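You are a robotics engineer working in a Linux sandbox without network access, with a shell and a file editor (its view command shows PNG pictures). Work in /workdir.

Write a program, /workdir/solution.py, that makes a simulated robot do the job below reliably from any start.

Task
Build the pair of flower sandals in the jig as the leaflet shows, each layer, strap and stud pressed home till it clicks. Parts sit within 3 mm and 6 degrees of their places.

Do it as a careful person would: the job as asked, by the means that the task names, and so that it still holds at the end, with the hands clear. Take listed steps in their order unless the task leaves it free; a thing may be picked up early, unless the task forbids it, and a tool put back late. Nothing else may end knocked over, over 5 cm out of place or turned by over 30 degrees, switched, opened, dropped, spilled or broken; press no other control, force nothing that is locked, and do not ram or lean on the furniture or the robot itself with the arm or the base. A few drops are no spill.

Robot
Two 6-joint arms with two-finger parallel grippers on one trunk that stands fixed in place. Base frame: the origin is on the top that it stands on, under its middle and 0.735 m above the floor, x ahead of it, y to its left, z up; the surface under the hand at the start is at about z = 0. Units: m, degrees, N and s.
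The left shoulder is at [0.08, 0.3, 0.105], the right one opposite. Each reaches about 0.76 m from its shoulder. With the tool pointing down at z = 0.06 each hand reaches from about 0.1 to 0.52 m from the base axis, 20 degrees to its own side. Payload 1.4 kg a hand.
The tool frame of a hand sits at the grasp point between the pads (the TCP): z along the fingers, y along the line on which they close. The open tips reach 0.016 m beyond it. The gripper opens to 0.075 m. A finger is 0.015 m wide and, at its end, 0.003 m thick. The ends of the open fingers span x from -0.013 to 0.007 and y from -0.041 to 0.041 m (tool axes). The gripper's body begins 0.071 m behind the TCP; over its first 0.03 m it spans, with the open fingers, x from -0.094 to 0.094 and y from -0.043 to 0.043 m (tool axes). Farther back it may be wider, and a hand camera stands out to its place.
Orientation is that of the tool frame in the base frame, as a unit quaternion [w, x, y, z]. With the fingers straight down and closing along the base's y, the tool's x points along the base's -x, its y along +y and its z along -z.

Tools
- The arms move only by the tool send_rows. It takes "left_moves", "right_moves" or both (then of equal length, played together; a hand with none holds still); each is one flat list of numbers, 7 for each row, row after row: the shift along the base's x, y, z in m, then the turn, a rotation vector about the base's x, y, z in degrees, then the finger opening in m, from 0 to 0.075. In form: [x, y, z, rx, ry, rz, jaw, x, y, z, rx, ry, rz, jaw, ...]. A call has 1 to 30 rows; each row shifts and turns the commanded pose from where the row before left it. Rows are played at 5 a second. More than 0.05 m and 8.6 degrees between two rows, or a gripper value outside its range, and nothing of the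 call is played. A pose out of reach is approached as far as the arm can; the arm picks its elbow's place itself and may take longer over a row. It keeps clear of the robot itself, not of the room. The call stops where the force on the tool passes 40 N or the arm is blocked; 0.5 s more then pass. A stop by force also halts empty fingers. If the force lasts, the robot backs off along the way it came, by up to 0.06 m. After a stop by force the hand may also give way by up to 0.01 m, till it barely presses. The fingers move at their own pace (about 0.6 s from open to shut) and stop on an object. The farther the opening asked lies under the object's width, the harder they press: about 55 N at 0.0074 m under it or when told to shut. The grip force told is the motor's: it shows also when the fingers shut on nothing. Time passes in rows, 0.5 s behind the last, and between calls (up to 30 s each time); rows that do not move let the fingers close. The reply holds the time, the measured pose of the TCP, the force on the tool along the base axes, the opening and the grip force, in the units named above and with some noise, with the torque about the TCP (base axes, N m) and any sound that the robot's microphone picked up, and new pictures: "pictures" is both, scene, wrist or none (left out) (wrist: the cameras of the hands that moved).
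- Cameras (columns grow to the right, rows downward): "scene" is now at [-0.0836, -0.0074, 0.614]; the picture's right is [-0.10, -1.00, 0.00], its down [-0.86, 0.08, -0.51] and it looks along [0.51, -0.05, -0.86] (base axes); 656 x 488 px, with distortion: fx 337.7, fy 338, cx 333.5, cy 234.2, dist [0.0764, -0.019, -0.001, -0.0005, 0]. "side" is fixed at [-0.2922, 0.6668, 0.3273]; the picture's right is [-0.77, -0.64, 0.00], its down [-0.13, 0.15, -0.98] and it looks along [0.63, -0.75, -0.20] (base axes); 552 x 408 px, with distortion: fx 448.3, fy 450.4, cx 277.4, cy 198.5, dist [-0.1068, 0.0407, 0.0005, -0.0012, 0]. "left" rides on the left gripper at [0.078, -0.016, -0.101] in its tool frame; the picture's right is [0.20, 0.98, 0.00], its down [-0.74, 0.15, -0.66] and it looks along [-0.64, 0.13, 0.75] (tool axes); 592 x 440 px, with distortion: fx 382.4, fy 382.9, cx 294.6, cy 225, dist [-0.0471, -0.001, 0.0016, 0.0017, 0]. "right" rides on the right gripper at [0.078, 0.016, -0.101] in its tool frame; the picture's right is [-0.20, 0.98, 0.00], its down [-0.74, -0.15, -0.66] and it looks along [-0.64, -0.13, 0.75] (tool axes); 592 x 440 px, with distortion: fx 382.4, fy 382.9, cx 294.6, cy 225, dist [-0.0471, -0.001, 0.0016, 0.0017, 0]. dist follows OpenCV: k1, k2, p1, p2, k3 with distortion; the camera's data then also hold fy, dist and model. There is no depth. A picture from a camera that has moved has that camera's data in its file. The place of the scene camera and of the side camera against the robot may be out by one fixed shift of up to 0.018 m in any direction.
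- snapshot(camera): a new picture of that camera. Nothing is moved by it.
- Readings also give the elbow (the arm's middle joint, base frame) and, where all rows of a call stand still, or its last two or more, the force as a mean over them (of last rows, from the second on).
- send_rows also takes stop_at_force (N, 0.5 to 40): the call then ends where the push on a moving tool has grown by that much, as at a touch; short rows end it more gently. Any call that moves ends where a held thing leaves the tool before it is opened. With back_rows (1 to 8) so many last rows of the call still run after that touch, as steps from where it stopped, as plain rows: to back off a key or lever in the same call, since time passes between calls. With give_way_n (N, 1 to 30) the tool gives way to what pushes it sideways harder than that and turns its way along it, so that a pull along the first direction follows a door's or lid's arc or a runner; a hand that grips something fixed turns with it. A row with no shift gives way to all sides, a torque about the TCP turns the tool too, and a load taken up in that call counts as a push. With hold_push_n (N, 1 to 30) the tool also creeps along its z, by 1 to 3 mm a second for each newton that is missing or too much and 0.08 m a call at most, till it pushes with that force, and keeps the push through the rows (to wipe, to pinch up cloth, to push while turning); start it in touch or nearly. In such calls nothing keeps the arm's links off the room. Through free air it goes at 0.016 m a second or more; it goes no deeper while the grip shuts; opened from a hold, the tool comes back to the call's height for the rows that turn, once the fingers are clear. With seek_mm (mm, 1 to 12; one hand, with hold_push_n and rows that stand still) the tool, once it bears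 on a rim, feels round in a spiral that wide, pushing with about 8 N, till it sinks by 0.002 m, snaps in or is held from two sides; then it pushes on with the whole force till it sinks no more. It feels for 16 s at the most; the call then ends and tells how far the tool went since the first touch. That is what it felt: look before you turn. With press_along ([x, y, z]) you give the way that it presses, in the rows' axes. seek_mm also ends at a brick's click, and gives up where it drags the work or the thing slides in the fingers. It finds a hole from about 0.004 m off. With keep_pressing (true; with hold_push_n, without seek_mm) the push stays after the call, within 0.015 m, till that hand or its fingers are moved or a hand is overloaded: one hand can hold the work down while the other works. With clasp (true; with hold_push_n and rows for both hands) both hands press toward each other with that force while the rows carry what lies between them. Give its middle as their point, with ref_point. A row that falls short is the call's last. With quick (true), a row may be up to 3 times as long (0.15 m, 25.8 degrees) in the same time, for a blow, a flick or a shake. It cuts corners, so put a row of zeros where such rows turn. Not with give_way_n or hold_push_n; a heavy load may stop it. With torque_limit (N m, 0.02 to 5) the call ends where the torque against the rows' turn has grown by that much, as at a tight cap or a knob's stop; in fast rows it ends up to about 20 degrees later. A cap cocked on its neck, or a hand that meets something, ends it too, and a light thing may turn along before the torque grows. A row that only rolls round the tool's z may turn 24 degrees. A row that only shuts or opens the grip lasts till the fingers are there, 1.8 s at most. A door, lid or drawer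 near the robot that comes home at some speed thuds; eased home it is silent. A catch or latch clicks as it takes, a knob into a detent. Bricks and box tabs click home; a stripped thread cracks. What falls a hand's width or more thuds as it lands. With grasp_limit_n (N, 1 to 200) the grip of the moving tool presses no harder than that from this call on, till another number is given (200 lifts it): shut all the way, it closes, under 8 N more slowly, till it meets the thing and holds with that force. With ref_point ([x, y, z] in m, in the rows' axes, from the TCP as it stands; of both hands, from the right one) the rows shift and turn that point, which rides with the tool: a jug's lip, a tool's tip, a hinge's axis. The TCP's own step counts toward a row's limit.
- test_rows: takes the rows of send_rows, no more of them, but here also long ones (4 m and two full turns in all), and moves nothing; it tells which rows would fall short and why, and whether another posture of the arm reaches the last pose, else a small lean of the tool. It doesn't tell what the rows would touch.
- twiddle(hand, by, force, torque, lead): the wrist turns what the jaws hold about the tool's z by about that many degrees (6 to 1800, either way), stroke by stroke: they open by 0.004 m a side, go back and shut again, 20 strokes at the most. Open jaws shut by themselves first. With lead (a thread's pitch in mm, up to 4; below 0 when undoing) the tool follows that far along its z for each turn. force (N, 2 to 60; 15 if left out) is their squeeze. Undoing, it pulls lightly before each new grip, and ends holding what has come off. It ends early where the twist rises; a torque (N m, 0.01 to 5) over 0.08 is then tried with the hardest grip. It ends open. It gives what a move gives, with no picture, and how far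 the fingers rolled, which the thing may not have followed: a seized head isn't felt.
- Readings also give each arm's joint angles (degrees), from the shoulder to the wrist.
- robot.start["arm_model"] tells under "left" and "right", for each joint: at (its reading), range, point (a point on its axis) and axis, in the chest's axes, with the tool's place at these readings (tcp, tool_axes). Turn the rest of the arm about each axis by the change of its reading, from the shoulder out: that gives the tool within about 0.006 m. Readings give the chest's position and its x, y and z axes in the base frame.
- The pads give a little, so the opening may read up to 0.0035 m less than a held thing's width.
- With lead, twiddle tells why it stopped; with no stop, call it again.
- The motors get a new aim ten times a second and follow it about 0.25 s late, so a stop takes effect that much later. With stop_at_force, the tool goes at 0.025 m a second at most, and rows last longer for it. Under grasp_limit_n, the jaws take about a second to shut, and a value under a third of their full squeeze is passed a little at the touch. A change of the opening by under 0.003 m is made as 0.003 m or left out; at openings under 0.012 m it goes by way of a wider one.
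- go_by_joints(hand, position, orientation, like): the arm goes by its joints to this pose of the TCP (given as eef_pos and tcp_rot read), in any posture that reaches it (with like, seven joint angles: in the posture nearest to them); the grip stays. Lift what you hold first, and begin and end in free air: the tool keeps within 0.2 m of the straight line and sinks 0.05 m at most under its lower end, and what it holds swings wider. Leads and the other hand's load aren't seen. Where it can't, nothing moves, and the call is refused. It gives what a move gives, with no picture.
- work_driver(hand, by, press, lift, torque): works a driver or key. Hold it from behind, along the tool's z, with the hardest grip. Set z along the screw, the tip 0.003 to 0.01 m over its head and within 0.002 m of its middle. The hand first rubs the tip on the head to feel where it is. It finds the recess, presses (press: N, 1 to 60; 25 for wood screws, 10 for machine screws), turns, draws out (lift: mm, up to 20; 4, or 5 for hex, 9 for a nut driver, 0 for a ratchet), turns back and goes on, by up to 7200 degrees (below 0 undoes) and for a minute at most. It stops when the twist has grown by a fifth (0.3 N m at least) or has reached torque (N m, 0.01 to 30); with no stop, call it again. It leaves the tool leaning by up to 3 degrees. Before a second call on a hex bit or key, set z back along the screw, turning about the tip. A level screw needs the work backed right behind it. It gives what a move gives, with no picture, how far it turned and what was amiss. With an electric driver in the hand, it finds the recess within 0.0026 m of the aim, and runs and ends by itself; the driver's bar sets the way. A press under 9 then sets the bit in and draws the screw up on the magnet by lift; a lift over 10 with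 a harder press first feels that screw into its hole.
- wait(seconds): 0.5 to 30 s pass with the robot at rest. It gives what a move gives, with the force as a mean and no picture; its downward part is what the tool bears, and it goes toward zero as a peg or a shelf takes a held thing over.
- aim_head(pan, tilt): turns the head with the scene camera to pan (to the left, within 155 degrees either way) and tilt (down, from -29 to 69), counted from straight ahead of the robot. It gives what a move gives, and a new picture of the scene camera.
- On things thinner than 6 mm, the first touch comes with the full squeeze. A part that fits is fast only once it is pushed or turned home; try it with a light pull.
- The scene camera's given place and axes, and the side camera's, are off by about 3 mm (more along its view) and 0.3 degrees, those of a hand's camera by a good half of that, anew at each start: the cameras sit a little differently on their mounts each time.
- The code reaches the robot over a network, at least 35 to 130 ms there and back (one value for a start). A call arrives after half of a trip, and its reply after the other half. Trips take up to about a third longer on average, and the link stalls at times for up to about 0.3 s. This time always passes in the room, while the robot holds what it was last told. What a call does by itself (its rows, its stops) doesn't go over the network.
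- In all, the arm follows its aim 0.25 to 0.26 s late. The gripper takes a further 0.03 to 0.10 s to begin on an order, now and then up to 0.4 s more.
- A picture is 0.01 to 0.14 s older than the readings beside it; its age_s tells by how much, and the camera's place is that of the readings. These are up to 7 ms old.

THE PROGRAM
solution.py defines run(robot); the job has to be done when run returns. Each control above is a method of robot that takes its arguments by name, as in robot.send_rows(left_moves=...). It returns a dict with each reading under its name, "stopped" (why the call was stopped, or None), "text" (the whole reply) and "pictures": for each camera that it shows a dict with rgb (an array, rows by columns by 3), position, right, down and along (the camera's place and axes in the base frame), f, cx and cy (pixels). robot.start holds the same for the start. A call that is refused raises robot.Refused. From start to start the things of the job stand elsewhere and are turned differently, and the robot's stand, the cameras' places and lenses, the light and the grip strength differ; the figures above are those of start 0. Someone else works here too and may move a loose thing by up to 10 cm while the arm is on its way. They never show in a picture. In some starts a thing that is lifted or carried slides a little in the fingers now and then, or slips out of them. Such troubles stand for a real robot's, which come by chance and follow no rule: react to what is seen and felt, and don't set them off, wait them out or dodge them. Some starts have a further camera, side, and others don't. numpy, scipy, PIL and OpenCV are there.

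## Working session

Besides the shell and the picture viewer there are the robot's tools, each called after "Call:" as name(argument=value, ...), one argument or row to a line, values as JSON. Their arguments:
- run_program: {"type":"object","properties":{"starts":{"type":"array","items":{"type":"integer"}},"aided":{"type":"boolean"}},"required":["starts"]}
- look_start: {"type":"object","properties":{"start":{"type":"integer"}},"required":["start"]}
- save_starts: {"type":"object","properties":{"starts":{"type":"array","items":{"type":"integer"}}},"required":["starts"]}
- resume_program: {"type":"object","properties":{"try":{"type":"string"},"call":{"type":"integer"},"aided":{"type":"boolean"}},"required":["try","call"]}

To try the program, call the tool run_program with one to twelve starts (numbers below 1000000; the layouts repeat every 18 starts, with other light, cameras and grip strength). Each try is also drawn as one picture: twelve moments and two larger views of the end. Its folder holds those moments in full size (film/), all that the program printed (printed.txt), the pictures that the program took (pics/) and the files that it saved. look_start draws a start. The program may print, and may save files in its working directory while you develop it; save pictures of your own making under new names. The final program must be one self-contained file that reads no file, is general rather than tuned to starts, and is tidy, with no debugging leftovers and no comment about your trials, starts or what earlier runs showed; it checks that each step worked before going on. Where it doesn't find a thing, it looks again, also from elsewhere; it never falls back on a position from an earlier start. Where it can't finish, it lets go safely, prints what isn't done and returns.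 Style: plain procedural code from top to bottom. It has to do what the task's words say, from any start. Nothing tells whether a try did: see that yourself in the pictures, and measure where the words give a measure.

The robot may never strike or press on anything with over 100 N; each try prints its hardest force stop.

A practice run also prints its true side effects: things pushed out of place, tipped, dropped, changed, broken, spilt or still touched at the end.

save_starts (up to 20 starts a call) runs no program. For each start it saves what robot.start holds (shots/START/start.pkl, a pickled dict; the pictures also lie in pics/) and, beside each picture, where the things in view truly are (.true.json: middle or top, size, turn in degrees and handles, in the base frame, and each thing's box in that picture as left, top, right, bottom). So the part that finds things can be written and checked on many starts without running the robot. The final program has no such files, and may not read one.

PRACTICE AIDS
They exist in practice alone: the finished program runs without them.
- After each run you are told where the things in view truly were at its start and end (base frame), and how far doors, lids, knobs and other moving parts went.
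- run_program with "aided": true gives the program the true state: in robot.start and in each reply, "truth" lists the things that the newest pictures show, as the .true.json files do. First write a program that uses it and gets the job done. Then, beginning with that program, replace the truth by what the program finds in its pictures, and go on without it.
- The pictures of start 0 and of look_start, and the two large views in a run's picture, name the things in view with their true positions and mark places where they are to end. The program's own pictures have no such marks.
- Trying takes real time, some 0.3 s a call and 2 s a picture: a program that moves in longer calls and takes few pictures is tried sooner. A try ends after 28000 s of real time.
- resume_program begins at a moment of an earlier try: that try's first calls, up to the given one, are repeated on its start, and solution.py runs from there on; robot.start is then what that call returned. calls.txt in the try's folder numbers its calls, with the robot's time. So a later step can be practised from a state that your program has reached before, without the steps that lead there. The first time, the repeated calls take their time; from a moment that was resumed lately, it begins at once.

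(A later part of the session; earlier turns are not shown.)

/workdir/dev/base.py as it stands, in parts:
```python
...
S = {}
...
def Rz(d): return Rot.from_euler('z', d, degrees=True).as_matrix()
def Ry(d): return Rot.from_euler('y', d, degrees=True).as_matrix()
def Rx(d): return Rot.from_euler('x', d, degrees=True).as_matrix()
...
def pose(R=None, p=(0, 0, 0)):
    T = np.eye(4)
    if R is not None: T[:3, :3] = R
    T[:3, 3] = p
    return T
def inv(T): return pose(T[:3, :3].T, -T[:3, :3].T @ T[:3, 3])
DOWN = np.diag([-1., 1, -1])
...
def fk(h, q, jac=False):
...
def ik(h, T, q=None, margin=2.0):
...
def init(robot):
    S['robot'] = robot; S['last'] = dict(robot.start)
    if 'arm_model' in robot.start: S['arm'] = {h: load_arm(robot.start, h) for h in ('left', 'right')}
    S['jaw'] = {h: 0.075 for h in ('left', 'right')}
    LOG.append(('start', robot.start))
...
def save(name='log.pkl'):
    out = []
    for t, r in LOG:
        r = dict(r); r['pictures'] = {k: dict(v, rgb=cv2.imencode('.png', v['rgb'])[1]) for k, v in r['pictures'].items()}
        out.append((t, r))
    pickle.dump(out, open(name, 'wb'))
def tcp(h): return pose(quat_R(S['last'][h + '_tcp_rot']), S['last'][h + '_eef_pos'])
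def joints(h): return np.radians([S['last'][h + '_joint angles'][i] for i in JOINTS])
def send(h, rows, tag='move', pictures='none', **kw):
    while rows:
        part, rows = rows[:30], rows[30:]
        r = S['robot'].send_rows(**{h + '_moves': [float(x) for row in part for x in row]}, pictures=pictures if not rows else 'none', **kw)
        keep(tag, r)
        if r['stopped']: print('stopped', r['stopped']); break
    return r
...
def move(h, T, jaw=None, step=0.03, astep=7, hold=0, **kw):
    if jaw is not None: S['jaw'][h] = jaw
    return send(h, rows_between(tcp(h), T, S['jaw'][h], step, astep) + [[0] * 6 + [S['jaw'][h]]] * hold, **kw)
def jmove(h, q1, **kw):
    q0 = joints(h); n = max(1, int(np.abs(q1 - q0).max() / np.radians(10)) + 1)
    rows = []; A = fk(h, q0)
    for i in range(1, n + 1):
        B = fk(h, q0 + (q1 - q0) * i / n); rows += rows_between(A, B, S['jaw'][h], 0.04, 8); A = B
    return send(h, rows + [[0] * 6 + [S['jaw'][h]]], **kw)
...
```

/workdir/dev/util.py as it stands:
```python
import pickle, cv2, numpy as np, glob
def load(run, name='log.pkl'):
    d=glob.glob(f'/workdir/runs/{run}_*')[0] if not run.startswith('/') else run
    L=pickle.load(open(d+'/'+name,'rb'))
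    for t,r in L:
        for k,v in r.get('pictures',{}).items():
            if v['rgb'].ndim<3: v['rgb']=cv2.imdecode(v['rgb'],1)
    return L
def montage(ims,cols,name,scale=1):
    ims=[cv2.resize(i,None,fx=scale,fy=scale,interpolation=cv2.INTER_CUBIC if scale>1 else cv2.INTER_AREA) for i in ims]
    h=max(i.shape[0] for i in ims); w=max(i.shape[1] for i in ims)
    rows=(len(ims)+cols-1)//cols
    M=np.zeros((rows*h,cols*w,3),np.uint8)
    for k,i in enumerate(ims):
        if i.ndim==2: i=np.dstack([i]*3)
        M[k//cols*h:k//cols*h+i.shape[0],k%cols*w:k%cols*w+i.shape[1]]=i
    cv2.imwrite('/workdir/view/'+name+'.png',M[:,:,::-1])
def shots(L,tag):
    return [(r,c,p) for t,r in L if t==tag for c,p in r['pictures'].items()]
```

View /workdir/view/a.png

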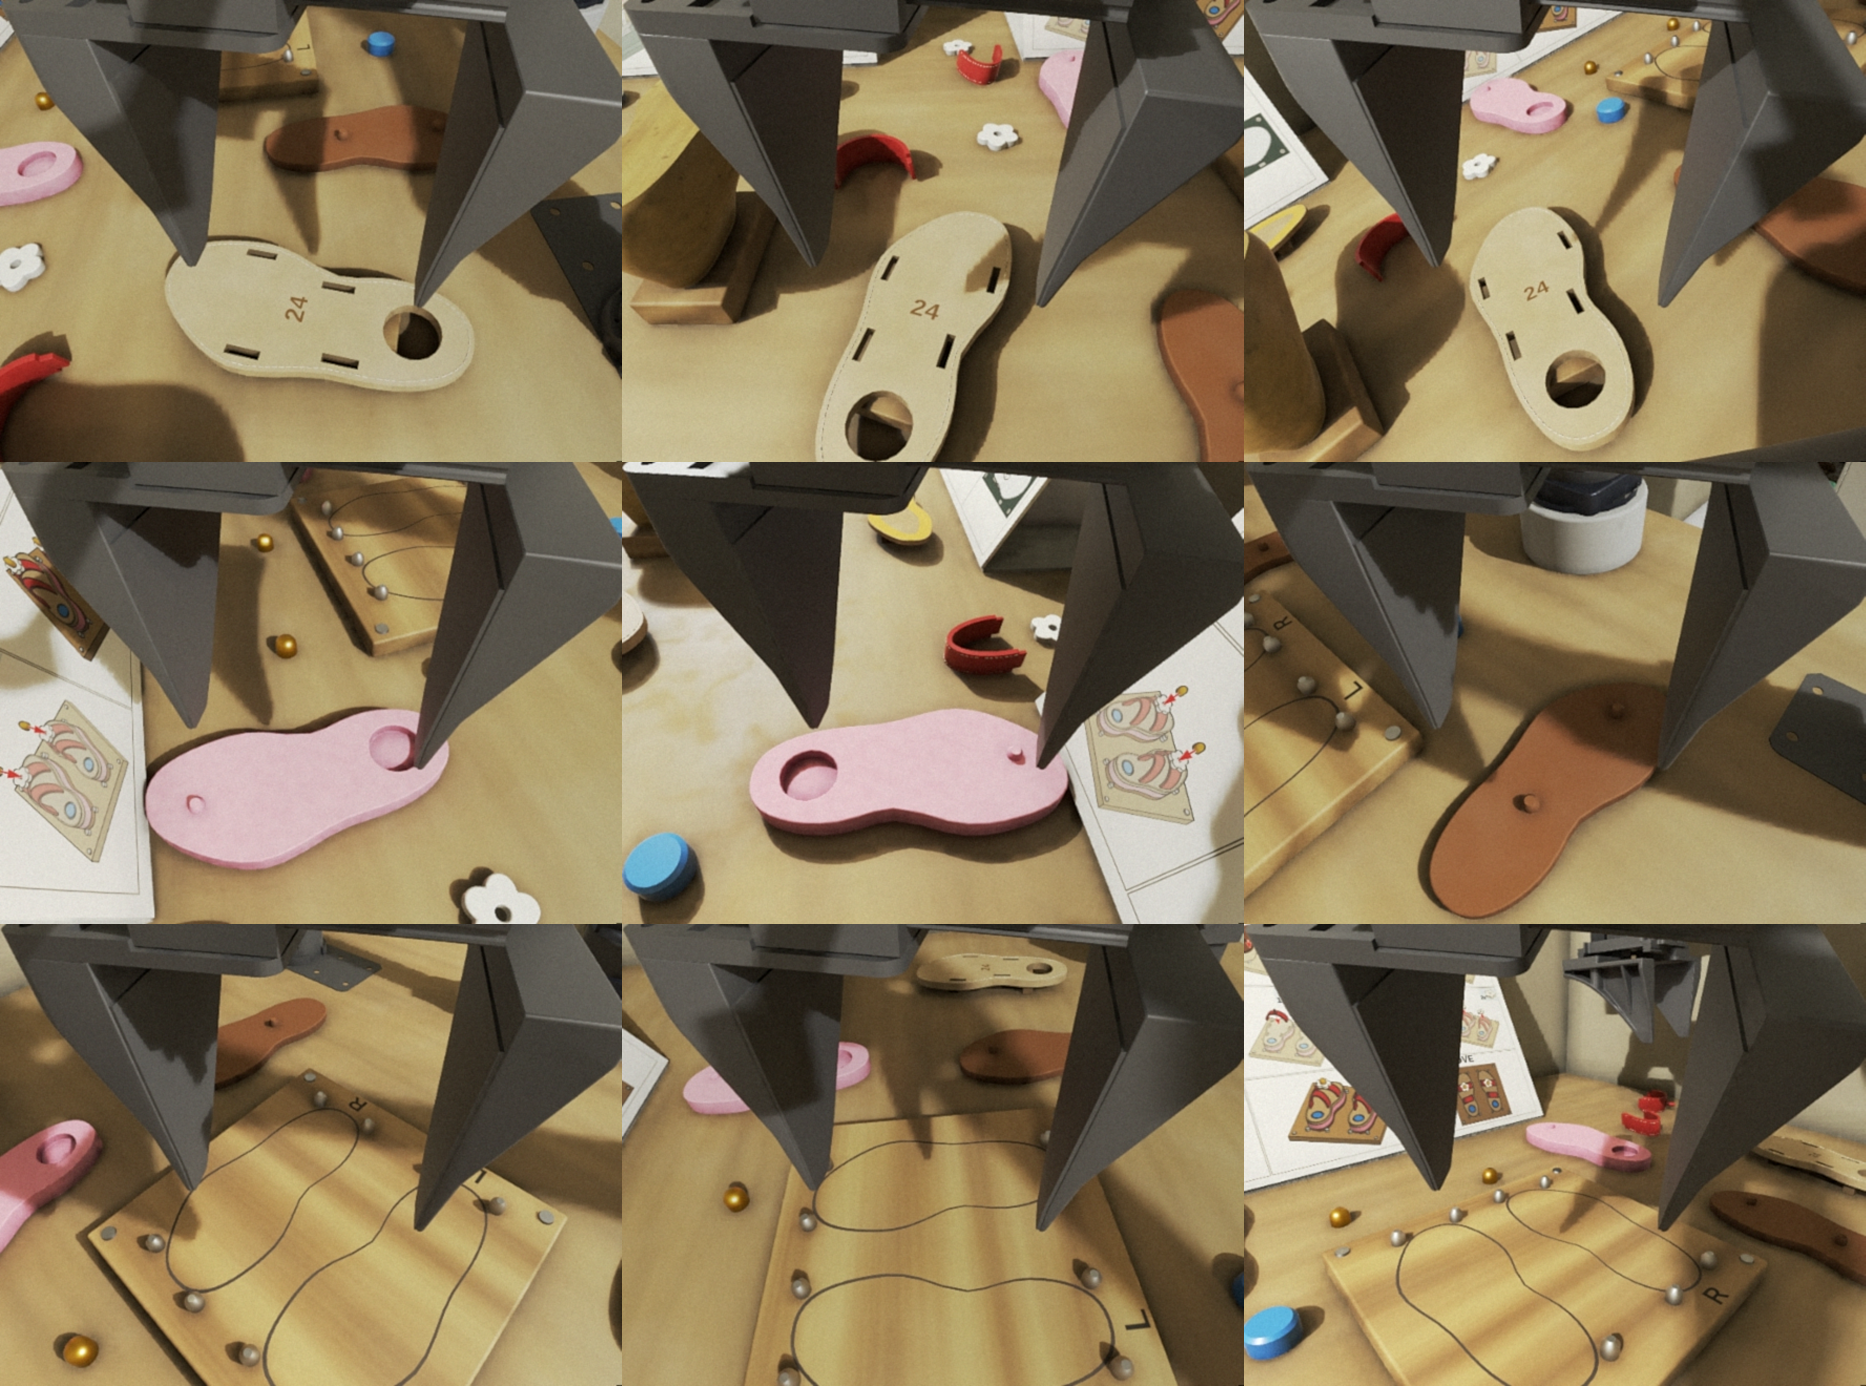

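View /workdir/view/b.png

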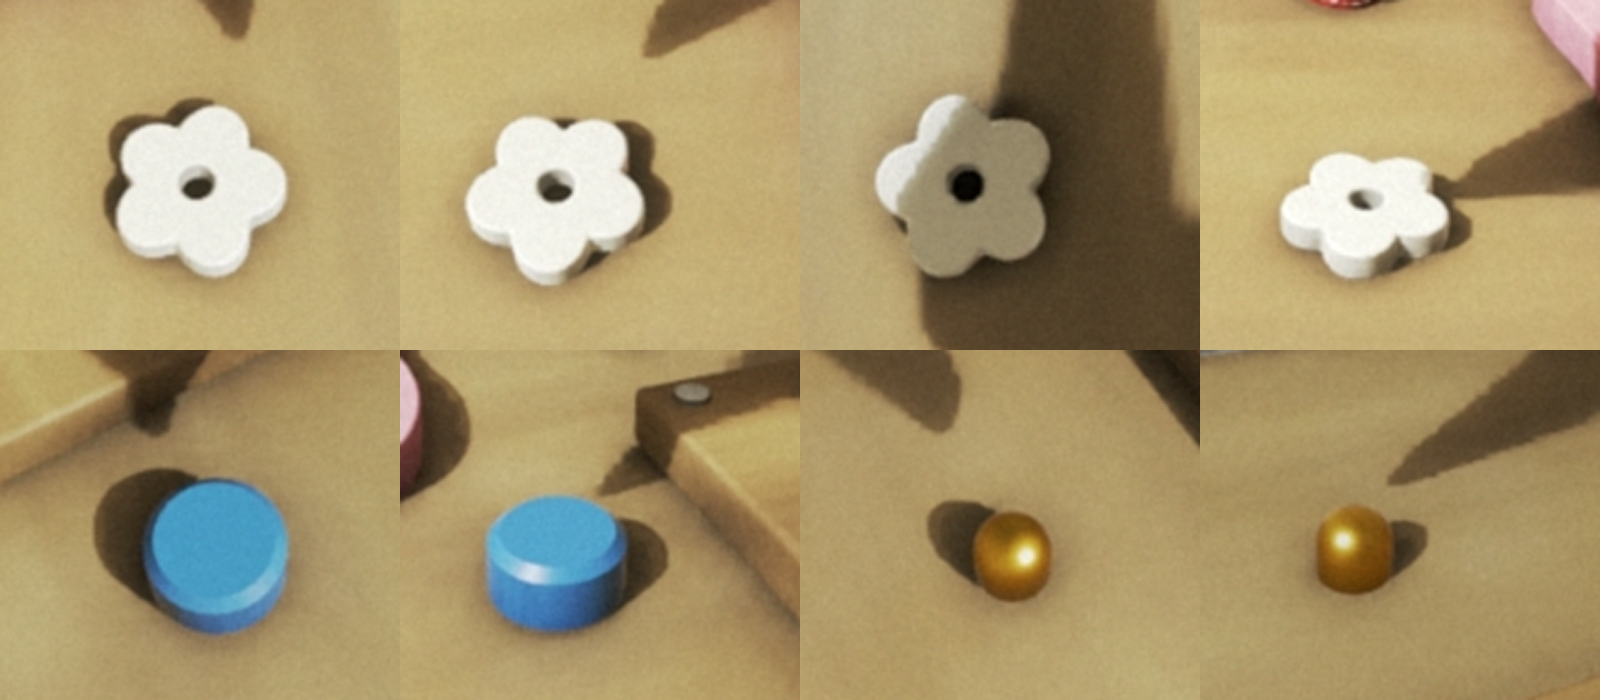

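```bash
cd /workdir/dev; ls /workdir/runs/003_start0/pics | head -20; python3 -c "
from util import *
L=load('003')
t,r=L[3]
print(t,r['truth'][:3],len(r['truth'])); print({k:v for k,v in r['pictures']['left'].items() if k!='rgb'})
"; cat ../shots/0/pics/000_left.true.json; python3 -c "import torch" ; python3 -c "import sklearn"; python3 -c "import numba"; python3 -c "import mujoco";python3 -c "import matplotlib"; which gcc g++
```

```text
000_left.json
000_left.png
000_right.json
000_right.png
000_scene.json
000_scene.png
000_side.json
000_side.png
001_left.json
001_left.png
002_left.json
002_left.png
004_left.json
004_left.png
005_left.json
005_left.png
007_left.json
007_left.png
010_left.json
010_left.png
left toe strap [{'name': 'left tread sole', 'centre': [0.18, 0.13, 0.007], 'size': [0.151, 0.067, 0.014], 'yaw': -180.0, 'tilt': 0, 'foot_top_z': [0.0, 0.014]}, {'name': 'heel cushion', 'centre': [0.146, -0.003, 0.007], 'size': [0.025, 0.025, 0.013], 'yaw': -145.0, 'tilt': 0, 'foot_top_z': [0.0, 0.013]}, {'name': 'strap flower', 'centre': [0.577, 0.236, 0.003], 'size': [0.03, 0.029, 0.006], 'yaw': 67.0, 'tilt': 0, 'foot_top_z': [0.0, 0.006]}] 16
{'position': array([0.2968, 0.2843, 0.1607]), 'right': array([-0.2201,  0.9755,  0.0024]), 'down': array([0.7341, 0.1641, 0.659 ]), 'along': array([ 0.6424,  0.1468, -0.7522]), 'f': 382.4, 'cx': 294.6, 'cy': 225.0, 'fy': 382.9, 'dist': array([-0.0471, -0.001 ,  0.0016,  0.0017,  0.    ]), 'model': 'radial', 'age_s': 0.036}
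{"time_s": 0.0, "things": [{"name": "left tread sole", "centre": [0.18, 0.13, 0.007], "size": [0.151, 0.067, 0.014], "yaw": -180.0, "tilt": 0, "foot_top_z": [0.0, 0.014]}, {"name": "heel cushion", "centre": [0.146, -0.003, 0.007], "size": [0.025, 0.025, 0.013], "yaw": -145.0, "tilt": 0, "foot_top_z": [0.0, 0.013]}, {"name": "strap flower", "centre": [0.577, 0.236, 0.003], "size": [0.03, 0.029, 0.006], "yaw": 67.0, "tilt": 0, "foot_top_z": [0.0, 0.006], "box": [177, 250, 203, 278]}, {"name": "right tread sole", "centre": [0.204, -0.21, 0.007], "size": [0.151, 0.067, 0.014], "yaw": -7.0, "tilt": 0, "foot_top_z": [0.0, 0.014]}, {"name": "heel cushion", "centre": [0.357, 0.096, 0.007], "size": [0.025, 0.025, 0.013], "yaw": 61.0, "tilt": 0, "foot_top_z": [0.0, 0.013]}, {"name": "strap flower", "centre": [0.405, 0.212, 0.003], "size": [0.03, 0.029, 0.006], "yaw": 99.0, "tilt": 0, "foot_top_z": [0.0, 0.006], "box": [106, 26, 168, 86]}, {"name": "left midsole", "centre": [0.465, 0.13, 0.009], "size": [0.151, 0.067, 0.017], "yaw": 0.0, "tilt": 0, "foot_top_z": [0.0, 0.017], "box": [-11, 7, 82, 228]}, {"name": "left footbed", "centre": [0.235, 0.268, 0.016], "size": [0.151, 0.067, 0.007], "yaw": -19.0, "tilt": 0, "foot_top_z": [0.012, 0.019]}, {"name": "left toe strap", "centre": [0.373, 0.307, 0.011], "size": [0.03, 0.055, 0.048], "yaw": 91.0, "tilt": 91, "foot_top_z": [-0.007, 0.03], "box": [260, -8, 386, 76]}, {"name": "left instep strap", "centre": [0.518, 0.215, 0.011], "size": [0.028, 0.039, 0.046], "yaw": -86.0, "tilt": 91, "foot_top_z": [-0.007, 0.028], "box": [123, 183, 187, 235]}, {"name": "flower stud", "centre": [0.45, 0.035, 0.006], "size": [0.014, 0.014, 0.012], "yaw": -87.0, "tilt": 0, "foot_top_z": [0.0, 0.013]}, {"name": "right midsole", "centre": [0.43, -0.213, 0.009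], "size": [0.151, 0.067, 0.017], "yaw": 5.0, "tilt": 0, "foot_top_z": [0.0, 0.017]}, {"name": "right footbed", "centre": [0.234, -0.342, 0.016], "size": [0.151, 0.067, 0.007], "yaw": -11.0, "tilt": 0, "foot_top_z": [0.012, 0.019]}, {"name": "right toe strap", "centre": [0.468, -0.413, 0.011], "size": [0.03, 0.055, 0.048], "yaw": 120.0, "tilt": 91, "foot_top_z": [-0.007, 0.03]}, {"name": "right instep strap", "centre": [0.426, -0.317, 0.011], "size": [0.028, 0.039, 0.046], "yaw": 80.0, "tilt": 91, "foot_top_z": [-0.007, 0.028]}, {"name": "flower stud", "centre": [0.435, -0.089, 0.006], "size": [0.014, 0.014, 0.012], "yaw": 95.0, "tilt": 0, "foot_top_z": [0.0, 0.013]}]}Traceback (most recent call last):
  File "<string>", line 1, in <module>
    import torch
ModuleNotFoundError: No module named 'torch'
Traceback (most recent call last):
  File "<string>", line 1, in <module>
    import sklearn
ModuleNotFoundError: No module named 'sklearn'
Traceback (most recent call last):
  File "<string>", line 1, in <module>
    import numba
ModuleNotFoundError: No module named 'numba'
Traceback (most recent call last):
  File "<string>", line 1, in <module>
    import matplotlib
ModuleNotFoundError: No module named 'matplotlib'
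which: no gcc in (/usr/local/sbin:/usr/local/bin:/usr/sbin:/usr/bin:/sbin:/bin)
which: no g++ in (/usr/local/sbin:/usr/local/bin:/usr/sbin:/usr/bin:/sbin:/bin)
```

```bash
cd /workdir/dev; cat > vis0.py <<'EOF'
from base import *
from util import *
def cam_T(p):
    u,_,v=np.linalg.svd(np.array([p['right'],p['down'],p['along']]).T)
    return pose(u@v,p['position'])
def project(p,Xc):
    k1,k2,p1,p2,k3=p['dist']
    z=np.maximum(Xc[...,2],1e-3); x=Xc[...,0]/z; y=Xc[...,1]/z
    r2=np.minimum(x*x+y*y,2.5); s=1+k1*r2+k2*r2*r2
    return np.stack([p['f']*(x*s+2*p1*x*y+p2*(r2+2*x*x))+p['cx'],p['fy']*(y*s+p1*(r2+2*y*y)+2*p2*x*y)+p['cy']],-1)
def app(T,X): return X@T[:3,:3].T+T[:3,3]
EOF
python3 -c "
from vis0 import *
L=load('003')
ims=[]
for tag,i in [('strap flower',0),('strap flower',4),('heel cushion',2),('jig',0),('right instep strap',2),('right midsole',0)]:
    r,c,p=shots(L,tag)[i]
    im=p['rgb'].copy()
    for t in r['truth']:
        Xc=app(inv(cam_T(p)),np.array(t['centre']))
        if Xc[2]>0.02:
            u=project(p,Xc); cv2.drawMarker(im,tuple(int(x) for x in u),(0,255,0),0,12,1)
    ims.append(im)
montage(ims,3,'a',0.9)
"
```

```text
(no output)
```

View /workdir/view/a.png

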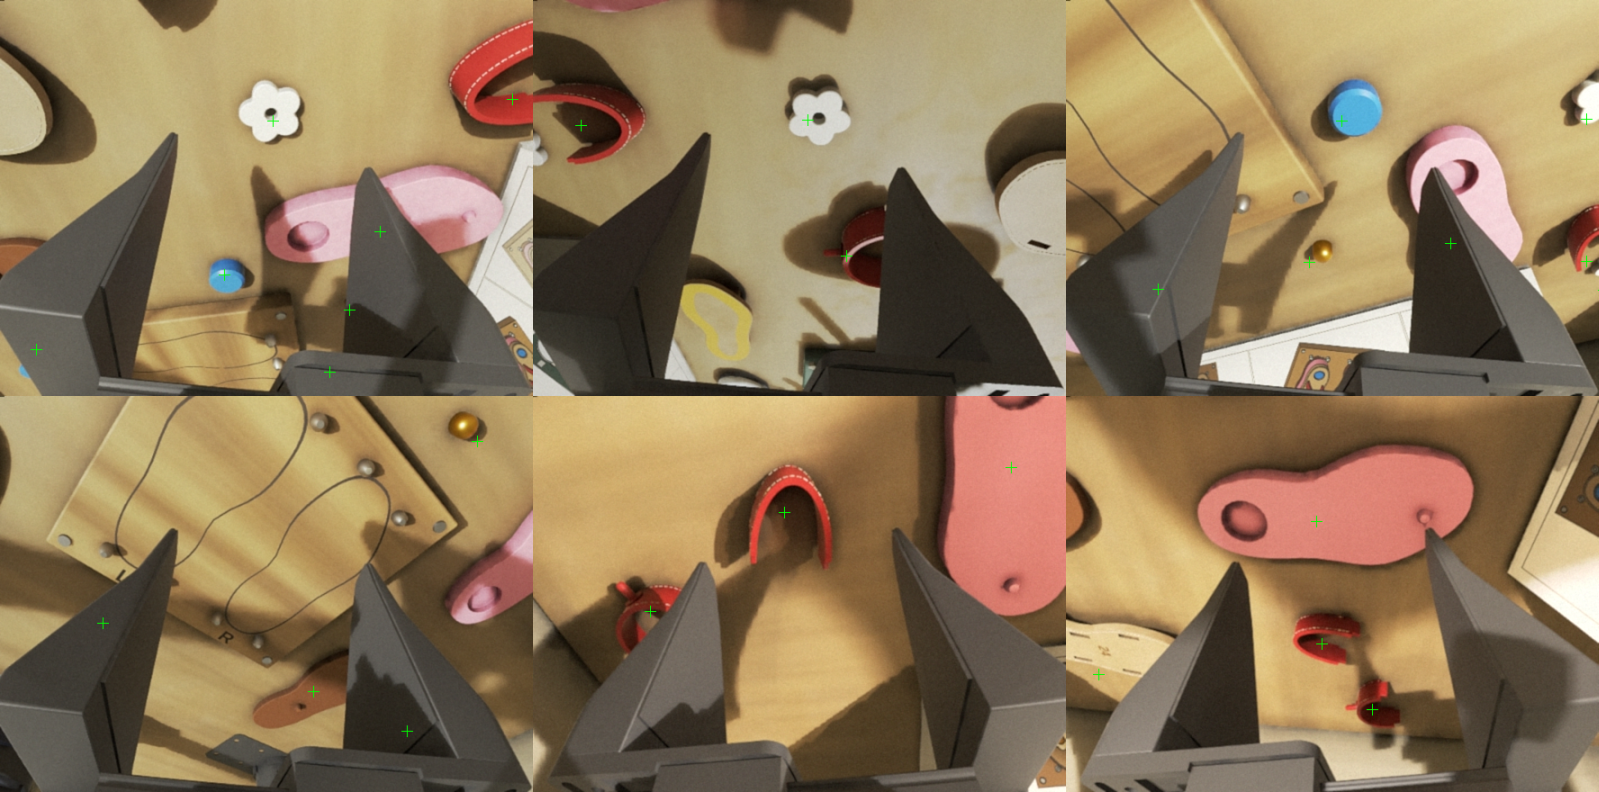

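```bash
cd /workdir/dev; cat >> vis0.py <<'EOF'
def rays(p,uv):
    K=np.array([[p['f'],0,p['cx']],[0,p['fy'],p['cy']],[0,0,1]])
    n=cv2.undistortPoints(np.asarray(uv,float).reshape(-1,1,2),K,np.array(p['dist'],float)).reshape(-1,2)
    return np.c_[n,np.ones(len(n))]
def onplane(p,T,uv,z):
    d=rays(p,uv)@T[:3,:3].T
    return T[:3,3]+d*((z-T[2,3])/d[:,2])[:,None]
def ortho(p,T,x0,x1,y0,y1,z,res):
    xs=np.arange(x1,x0,-res); ys=np.arange(y1,y0,-res)
    G=np.stack(list(np.meshgrid(xs,ys,indexing='ij'))+[np.full((len(xs),len(ys)),z)],-1)
    u=project(p,app(inv(T),G)).astype(np.float32)
    return cv2.remap(p['rgb'],u[...,0],u[...,1],cv2.INTER_CUBIC)
EOF
python3 -c "
from vis0 import *
L=load('003')
r,c,p=shots(L,'right midsole')[0]
im=p['rgb'].astype(float)+1
m=((im[...,2]/im[...,1]>0.8)&(im[...,0]/im[...,1]>1.3)).astype(np.uint8)
m=cv2.morphologyEx(m,cv2.MORPH_CLOSE,np.ones((7,7)))
cs=max(cv2.findContours(m,cv2.RETR_EXTERNAL,cv2.CHAIN_APPROX_NONE)[0],key=len)[:,0]
P=onplane(p,cam_T(p),cs,0.008)
P=(P-P.mean(0))@Rz(5)
P=P[:,:2]; lo,hi=P.min(0),P.max(0); print(hi-lo); P=(P-(lo+hi)/2)/(hi-lo)*[0.151,0.067]
np.save('outline0.npy',P)
ims=[]
for tag,i,cx,cy,z in [('right midsole',0,.43,-.213,.012),('left footbed',0,.235,.268,.019),('left footbed',4,.235,.268,.019),('right footbed',0,.234,-.342,.019),('right tread sole',0,.204,-.21,.008)]:
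    r,c,p=shots(L,tag)[i]
    ims.append(ortho(p,cam_T(p),cx-.1,cx+.1,cy-.055,cy+.055,z,0.0003))
montage(ims,5,'a')
# finger images: median over many
for h in ('left','right'):
    A=np.array([p['rgb'] for t,r in L for c,p in r['pictures'].items() if c==h])
    montage([np.clip(np.median(A,0)*1.5,0,255).astype(np.uint8)],1,'f'+h,1.6)
montage([cv2.imread('../view/f'+h+'.png')[:,:,::-1] for h in ('left','right')],2,'b')
"
```

```text
[0.15618286 0.07331039]
```

View /workdir/view/a.png

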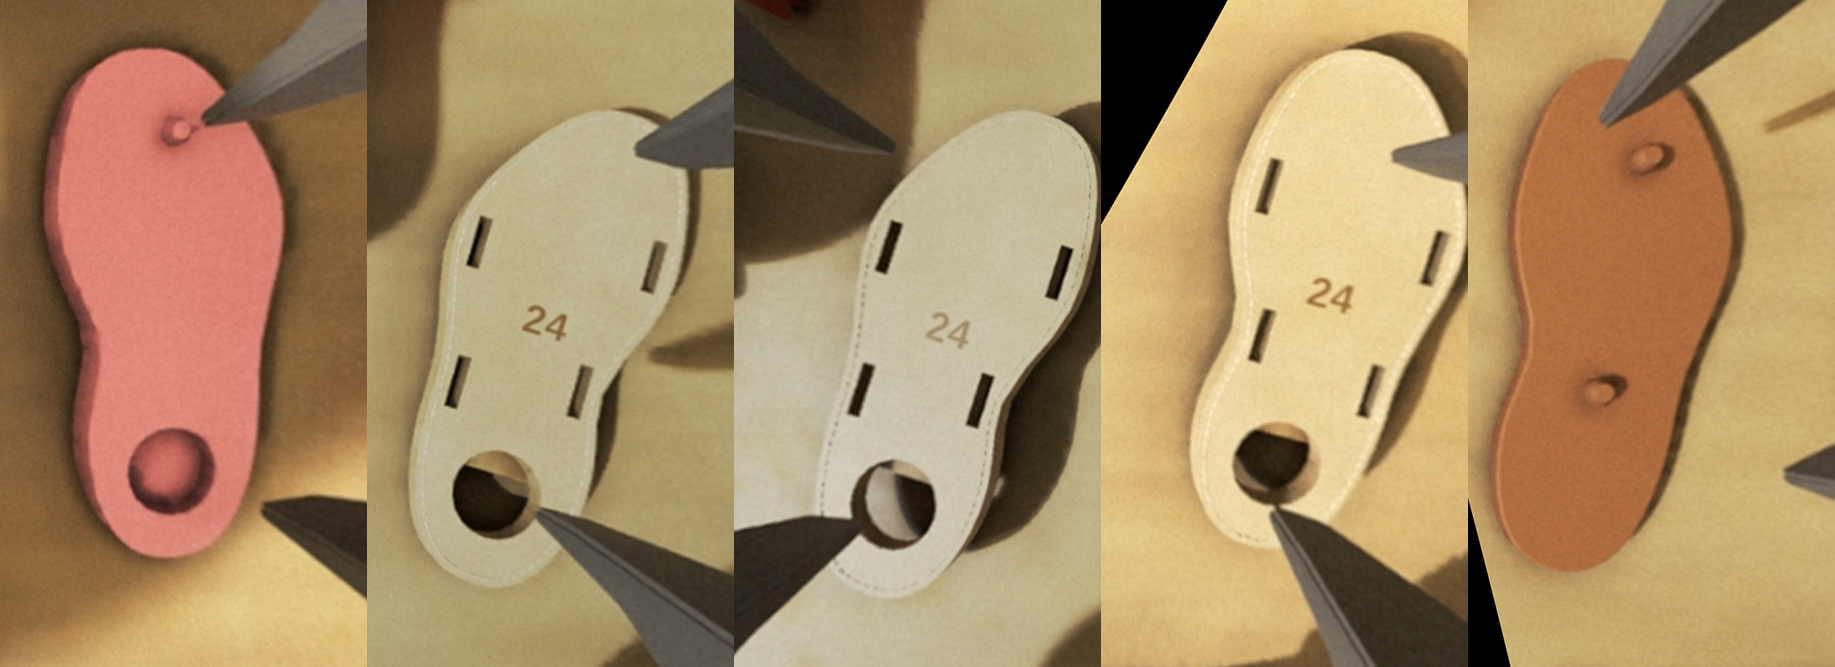

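View /workdir/view/b.png

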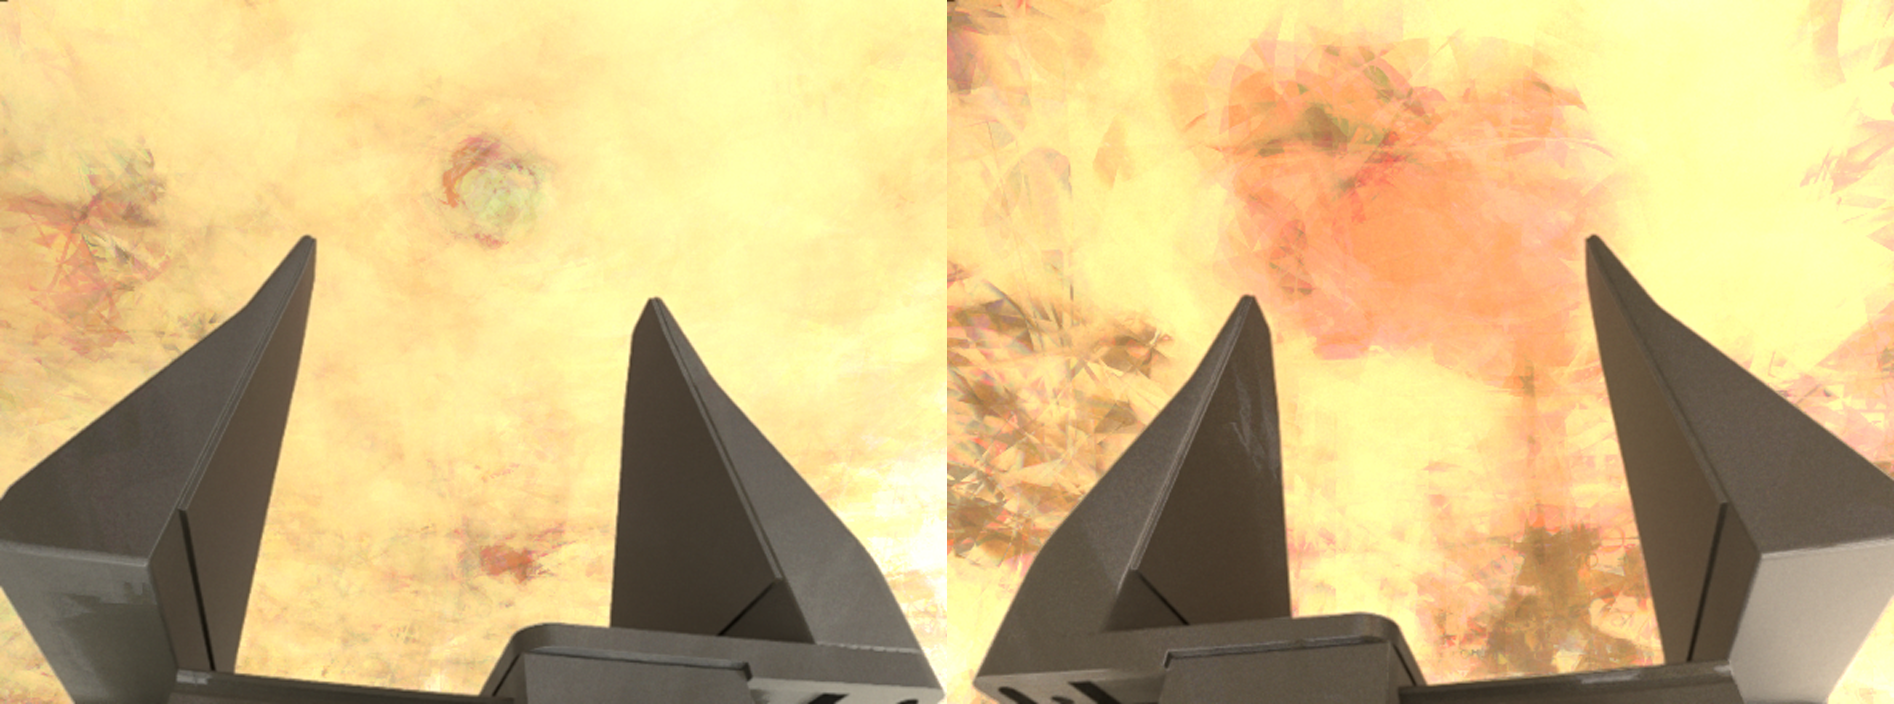

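```bash
cd /workdir/dev && cat > e3.py <<'EOF'
def run(robot):
    init(robot)
    jig=np.array([0.315,-0.04,0.012])
    for h in ('left','right'):
        s = 1 if h=='left' else -1
        home = joints(h)
        q=ik(h,pose(Rz(-40*s)@DOWN,[0.25,0.11*s-0.04,0.06])); jmove(h,q)
        for jaw in (0.06,0.045,0.03,0.015,0.0,0.075):
            r=move(h,tcp(h),jaw=jaw,hold=5,pictures='wrist',tag='finger'); print(jaw,r[h+'_grip_width'])
        rng=np.random.default_rng(1); n=0
        for k in range(300):
            c=jig+[rng.uniform(-.04,.04),rng.uniform(-.06,.06),0]; base = S['arm'][h]['point'][0]
            az = np.degrees(np.arctan2(c[1]-base[1], c[0]-base[0]))
            yaw=rng.uniform(-100,100); tilt=rng.uniform(-25,35); roll=rng.uniform(-15,15); z=rng.uniform(0.05,0.13)
            R = Rz(az+yaw)@Ry(-tilt)@Rx(roll)@DOWN
            d = R@np.array([-0.64,0.13*s,0.75]) + R@np.array([0.74,0,0.66])*0.25
            camoff = R@np.array([0.078,-0.016*s,-0.101])
            p = c - d*(z+camoff[2]-c[2])/-d[2] - camoff
            if p[0]>0.44: continue
            q = ik(h,pose(R,p))
            if q is None: continue
            q0=joints(h)
            if min(fk(h,q0+(q-q0)*t)[2,3] for t in np.linspace(0,1,8))<0.045: continue
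            r=jmove(h,q,pictures='wrist',tag='jig'); n+=1
            if n==28: break
        # small steps
        q=ik(h,pose(DOWN,[0.33,0.045*s-0.04,0.06])); jmove(h,q)
        for ax in range(3):
            for d in (2,1,0.5,0.5,-0.5,-0.5,-1,-2,-1,1):
                a=tcp(h); row=[0]*6+[0.075]; row[ax]=d/1000
                r=send(h,[row],pictures='wrist' if h=='left' else 'none',tag='small')
                print(h,ax,d,np.round((tcp(h)[:3,3]-a[:3,3])*1000,1),r[h+'_ft_force'])
        jmove(h,home)
    save()
EOF
cat base.py e3.py > ../solution.py
```

```text
(no output)
```

Call:
run_program(
  starts=[0],
  aided=true,
)

```text
start 0: the program ran to its end; ended at 285 s after 138 calls; force stops 0; side effects: none; picture: runs/004_start0/film.png
truly, at the start (base frame, m): left tread sole middle [0.18, 0.13, 0.007], turned -180.0 degrees; heel cushion middle [0.146, -0.003, 0.007], turned -145.0 degrees; strap flower middle [0.577, 0.236, 0.003], turned 67.0 degrees; right tread sole middle [0.204, -0.21, 0.007], turned -7.0 degrees; heel cushion middle [0.357, 0.096, 0.007], turned 61.0 degrees; strap flower middle [0.405, 0.212, 0.003], turned 99.0 degrees; left midsole middle [0.465, 0.13, 0.009], turned 0.0 degrees; left footbed middle [0.235, 0.268, 0.016], turned -19.0 degrees; left toe strap middle [0.373, 0.307, 0.011], turned 91.0 degrees; left instep strap middle [0.518, 0.215, 0.011], turned -86.0 degrees; flower stud middle [0.45, 0.035, 0.006], turned -87.0 degrees; right midsole middle [0.43, -0.213, 0.009], turned 5.0 degrees; right footbed middle [0.234, -0.342, 0.016], turned -11.0 degrees; right toe strap middle [0.468, -0.413, 0.011], turned 120.0 degrees; right instep strap middle [0.426, -0.317, 0.011], turned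 80.0 degrees; flower stud middle [0.435, -0.089, 0.006], turned 95.0 degrees
truly, at the end (base frame, m): left tread sole middle [0.18, 0.13, 0.007], turned -180.0 degrees; heel cushion middle [0.146, -0.003, 0.007], turned -145.0 degrees; strap flower middle [0.577, 0.236, 0.003], turned 67.0 degrees; right tread sole middle [0.204, -0.21, 0.007], turned -7.0 degrees; heel cushion middle [0.357, 0.096, 0.007], turned 61.0 degrees; strap flower middle [0.405, 0.212, 0.003], turned 99.0 degrees; left midsole middle [0.465, 0.13, 0.009], turned 0.0 degrees; left footbed middle [0.235, 0.268, 0.016], turned -19.0 degrees; left toe strap middle [0.373, 0.307, 0.011], turned 91.0 degrees; left instep strap middle [0.518, 0.215, 0.011], turned -86.0 degrees; flower stud middle [0.45, 0.035, 0.006], turned -87.0 degrees; right midsole middle [0.43, -0.213, 0.009], turned 5.0 degrees; right footbed middle [0.234, -0.342, 0.016], turned -11.0 degrees; right toe strap middle [0.468, -0.413, 0.011], turned 120.0 degrees; right instep strap middle [0.426, -0.317, 0.011], turned 80.0 degrees; flower stud middle [0.435, -0.089, 0.006], turned 95.0 degrees
.5, -0.4]
left 0 -0.5 [-0.6  0.4 -0.6] [0.8, -1.0, 0.7]
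left 0 -1 [-1.2  0.  -0.1] [2.0, -1.5, -0.1]
left 0 -2 [-2.2  0.3 -0.7] [3.4, -1.6, 0.5]
left 0 -1 [-1.5 -0.1  0.6] [3.1, -2.2, 0.4]
left 0 1 [0.4 0.1 0. ] [-0.4, 0.8, -0.4]
left 1 2 [0.5 1.7 0. ] [2.6, -2.3, 0.6]
left 1 1 [ 0.5  0.7 -0.9] [1.5, -2.9, 0.7]
left 1 0.5 [0.2 0.7 0.5] [2.4, -1.8, 1.1]
left 1 0.5 [0.2 0.8 0.5] [1.7, -1.3, 1.0]
left 1 -0.5 [0. 0. 0.] [2.2, -2.0, -0.1]
left 1 -0.5 [-0.2 -0.5  0. ] [-3.3, 1.6, -0.9]
left 1 -1 [ 0.7 -1.4  0.9] [0.7, -0.2, 1.1]
left 1 -2 [-0.2 -1.8 -0.7] [-2.1, 1.6, -1.2]
left 1 -1 [ 0.2 -1.2  0.5] [-2.1, 2.8, -0.6]
left 1 1 [-0.5  0.8 -0.4] [1.7, -0.7, -0.1]
left 2 2 [-0.3  0.1  1.5] [1.0, -0.4, -0.4]
left 2 1 [0.4 0.  1. ] [-1.3, 0.3, -1.1]
left 2 0.5 [-0.5 -0.3  0.6] [2.7, -2.1, 0.2]
left 2 0.5 [ 0.1 -0.1  0.4] [-1.0, 0.9, -1.2]
left 2 -0.5 [0. 0. 0.] [-0.7, 0.6, -1.4]
left 2 -0.5 [-0.1  1.  -0.5] [1.6, -1.4, 0.5]
left 2 -1 [-0.8 -0.1 -1. ] [2.5, -2.9, 0.9]
left 2 -2 [ 0.4  0.2 -1.3] [1.7, -1.4, 0.2]
left 2 -1 [ 0.4  0.  -0.8] [0.2, -1.6, -0.1]
left 2 1 [ 0.  -0.1  0.7] [-1.6, 1.0, -1.3]
0.06 0.0601
0.045 0.045
0.03 0.03
0.015 0.015
0.0 0.0
0.075 0.075
right 0 2 [1.8 0.4 0.1] [-2.6, -1.3, -0.3]
right 0 1 [ 1.1 -0.2  0.2] [-3.2, -1.3, -0.1]
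right 0 0.5 [0.  0.1 0.1] [-2.8, -1.9, 0.1]
right 0 0.5 [ 0.7 -0.1  0.4] [-2.7, -0.5, -0.5]
right 0 -0.5 [0. 0. 0.] [-2.0, -0.7, -0.8]
right 0 -0.5 [0. 0. 0.] [-2.7, -1.2, 0.0]
right 0 -1 [-1.1  0.  -0.4] [1.8, 1.7, -0.5]
right 0 -2 [-2.1 -0.8 -0.2] [3.9, 3.2, 0.3]
right 0 -1 [-0.6  0.2  0.1] [2.2, 1.2, 1.2]
right 0 1 [0. 0. 0.] [2.6, 1.3, 1.0]
right 1 2 [-0.7  1.1  0. ] [-1.5, -1.3, -0.6]
right 1 1 [0.4 2.1 0.8] [-1.9, -1.0, 1.1]
right 1 0.5 [0. 0. 0.] [-1.9, -1.2, 0.3]
right 1 0.5 [ 0.6  0.6 -0.1] [-3.9, -2.6, -0.6]
right 1 -0.5 [ 0.  -0.1 -0.3] [0.8, 0.1, 1.3]
right 1 -0.5 [-0.3 -0.2  0. ] [1.1, 1.2, 1.2]
right 1 -1 [-0.7 -1.8 -0.3] [0.9, 0.0, -1.8]
right 1 -2 [-0.3 -2.3  0.5] [2.1, 0.5, 1.1]
right 1 -1 [ 0.7 -0.5 -0.6] [-0.4, -0.1, -0.3]
right 1 1 [-0.1  1.1  0.7] [-2.2, -1.3, -0.8]
right 2 2 [0.6 0.7 2.2] [1.9, 1.7, -1.2]
right 2 1 [-0.4 -0.7 -0.3] [-0.3, -0.5, -1.1]
right 2 0.5 [0.6 0.8 2. ] [-1.1, -1.0, -0.3]
right 2 0.5 [0. 0. 0.] [-1.2, -0.3, -0.6]
right 2 -0.5 [ 0.5 -0.3  0.1] [2.0, 2.3, 0.7]
right 2 -0.5 [-0.1 -0.1 -0.1] [0.2, 0.7, -0.6]
right 2 -1 [-1.  -0.4 -1.4] [0.6, 0.5, 0.6]
right 2 -2 [ 0.2  0.4 -1.3] [-0.5, -0.2, 0.9]
right 2 -1 [-0.7 -0.6 -2.2] [1.1, 0.7, 0.6]
right 2 1 [0.2 0.3 1. ] [-1.7, -1.0, -1.0]
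```

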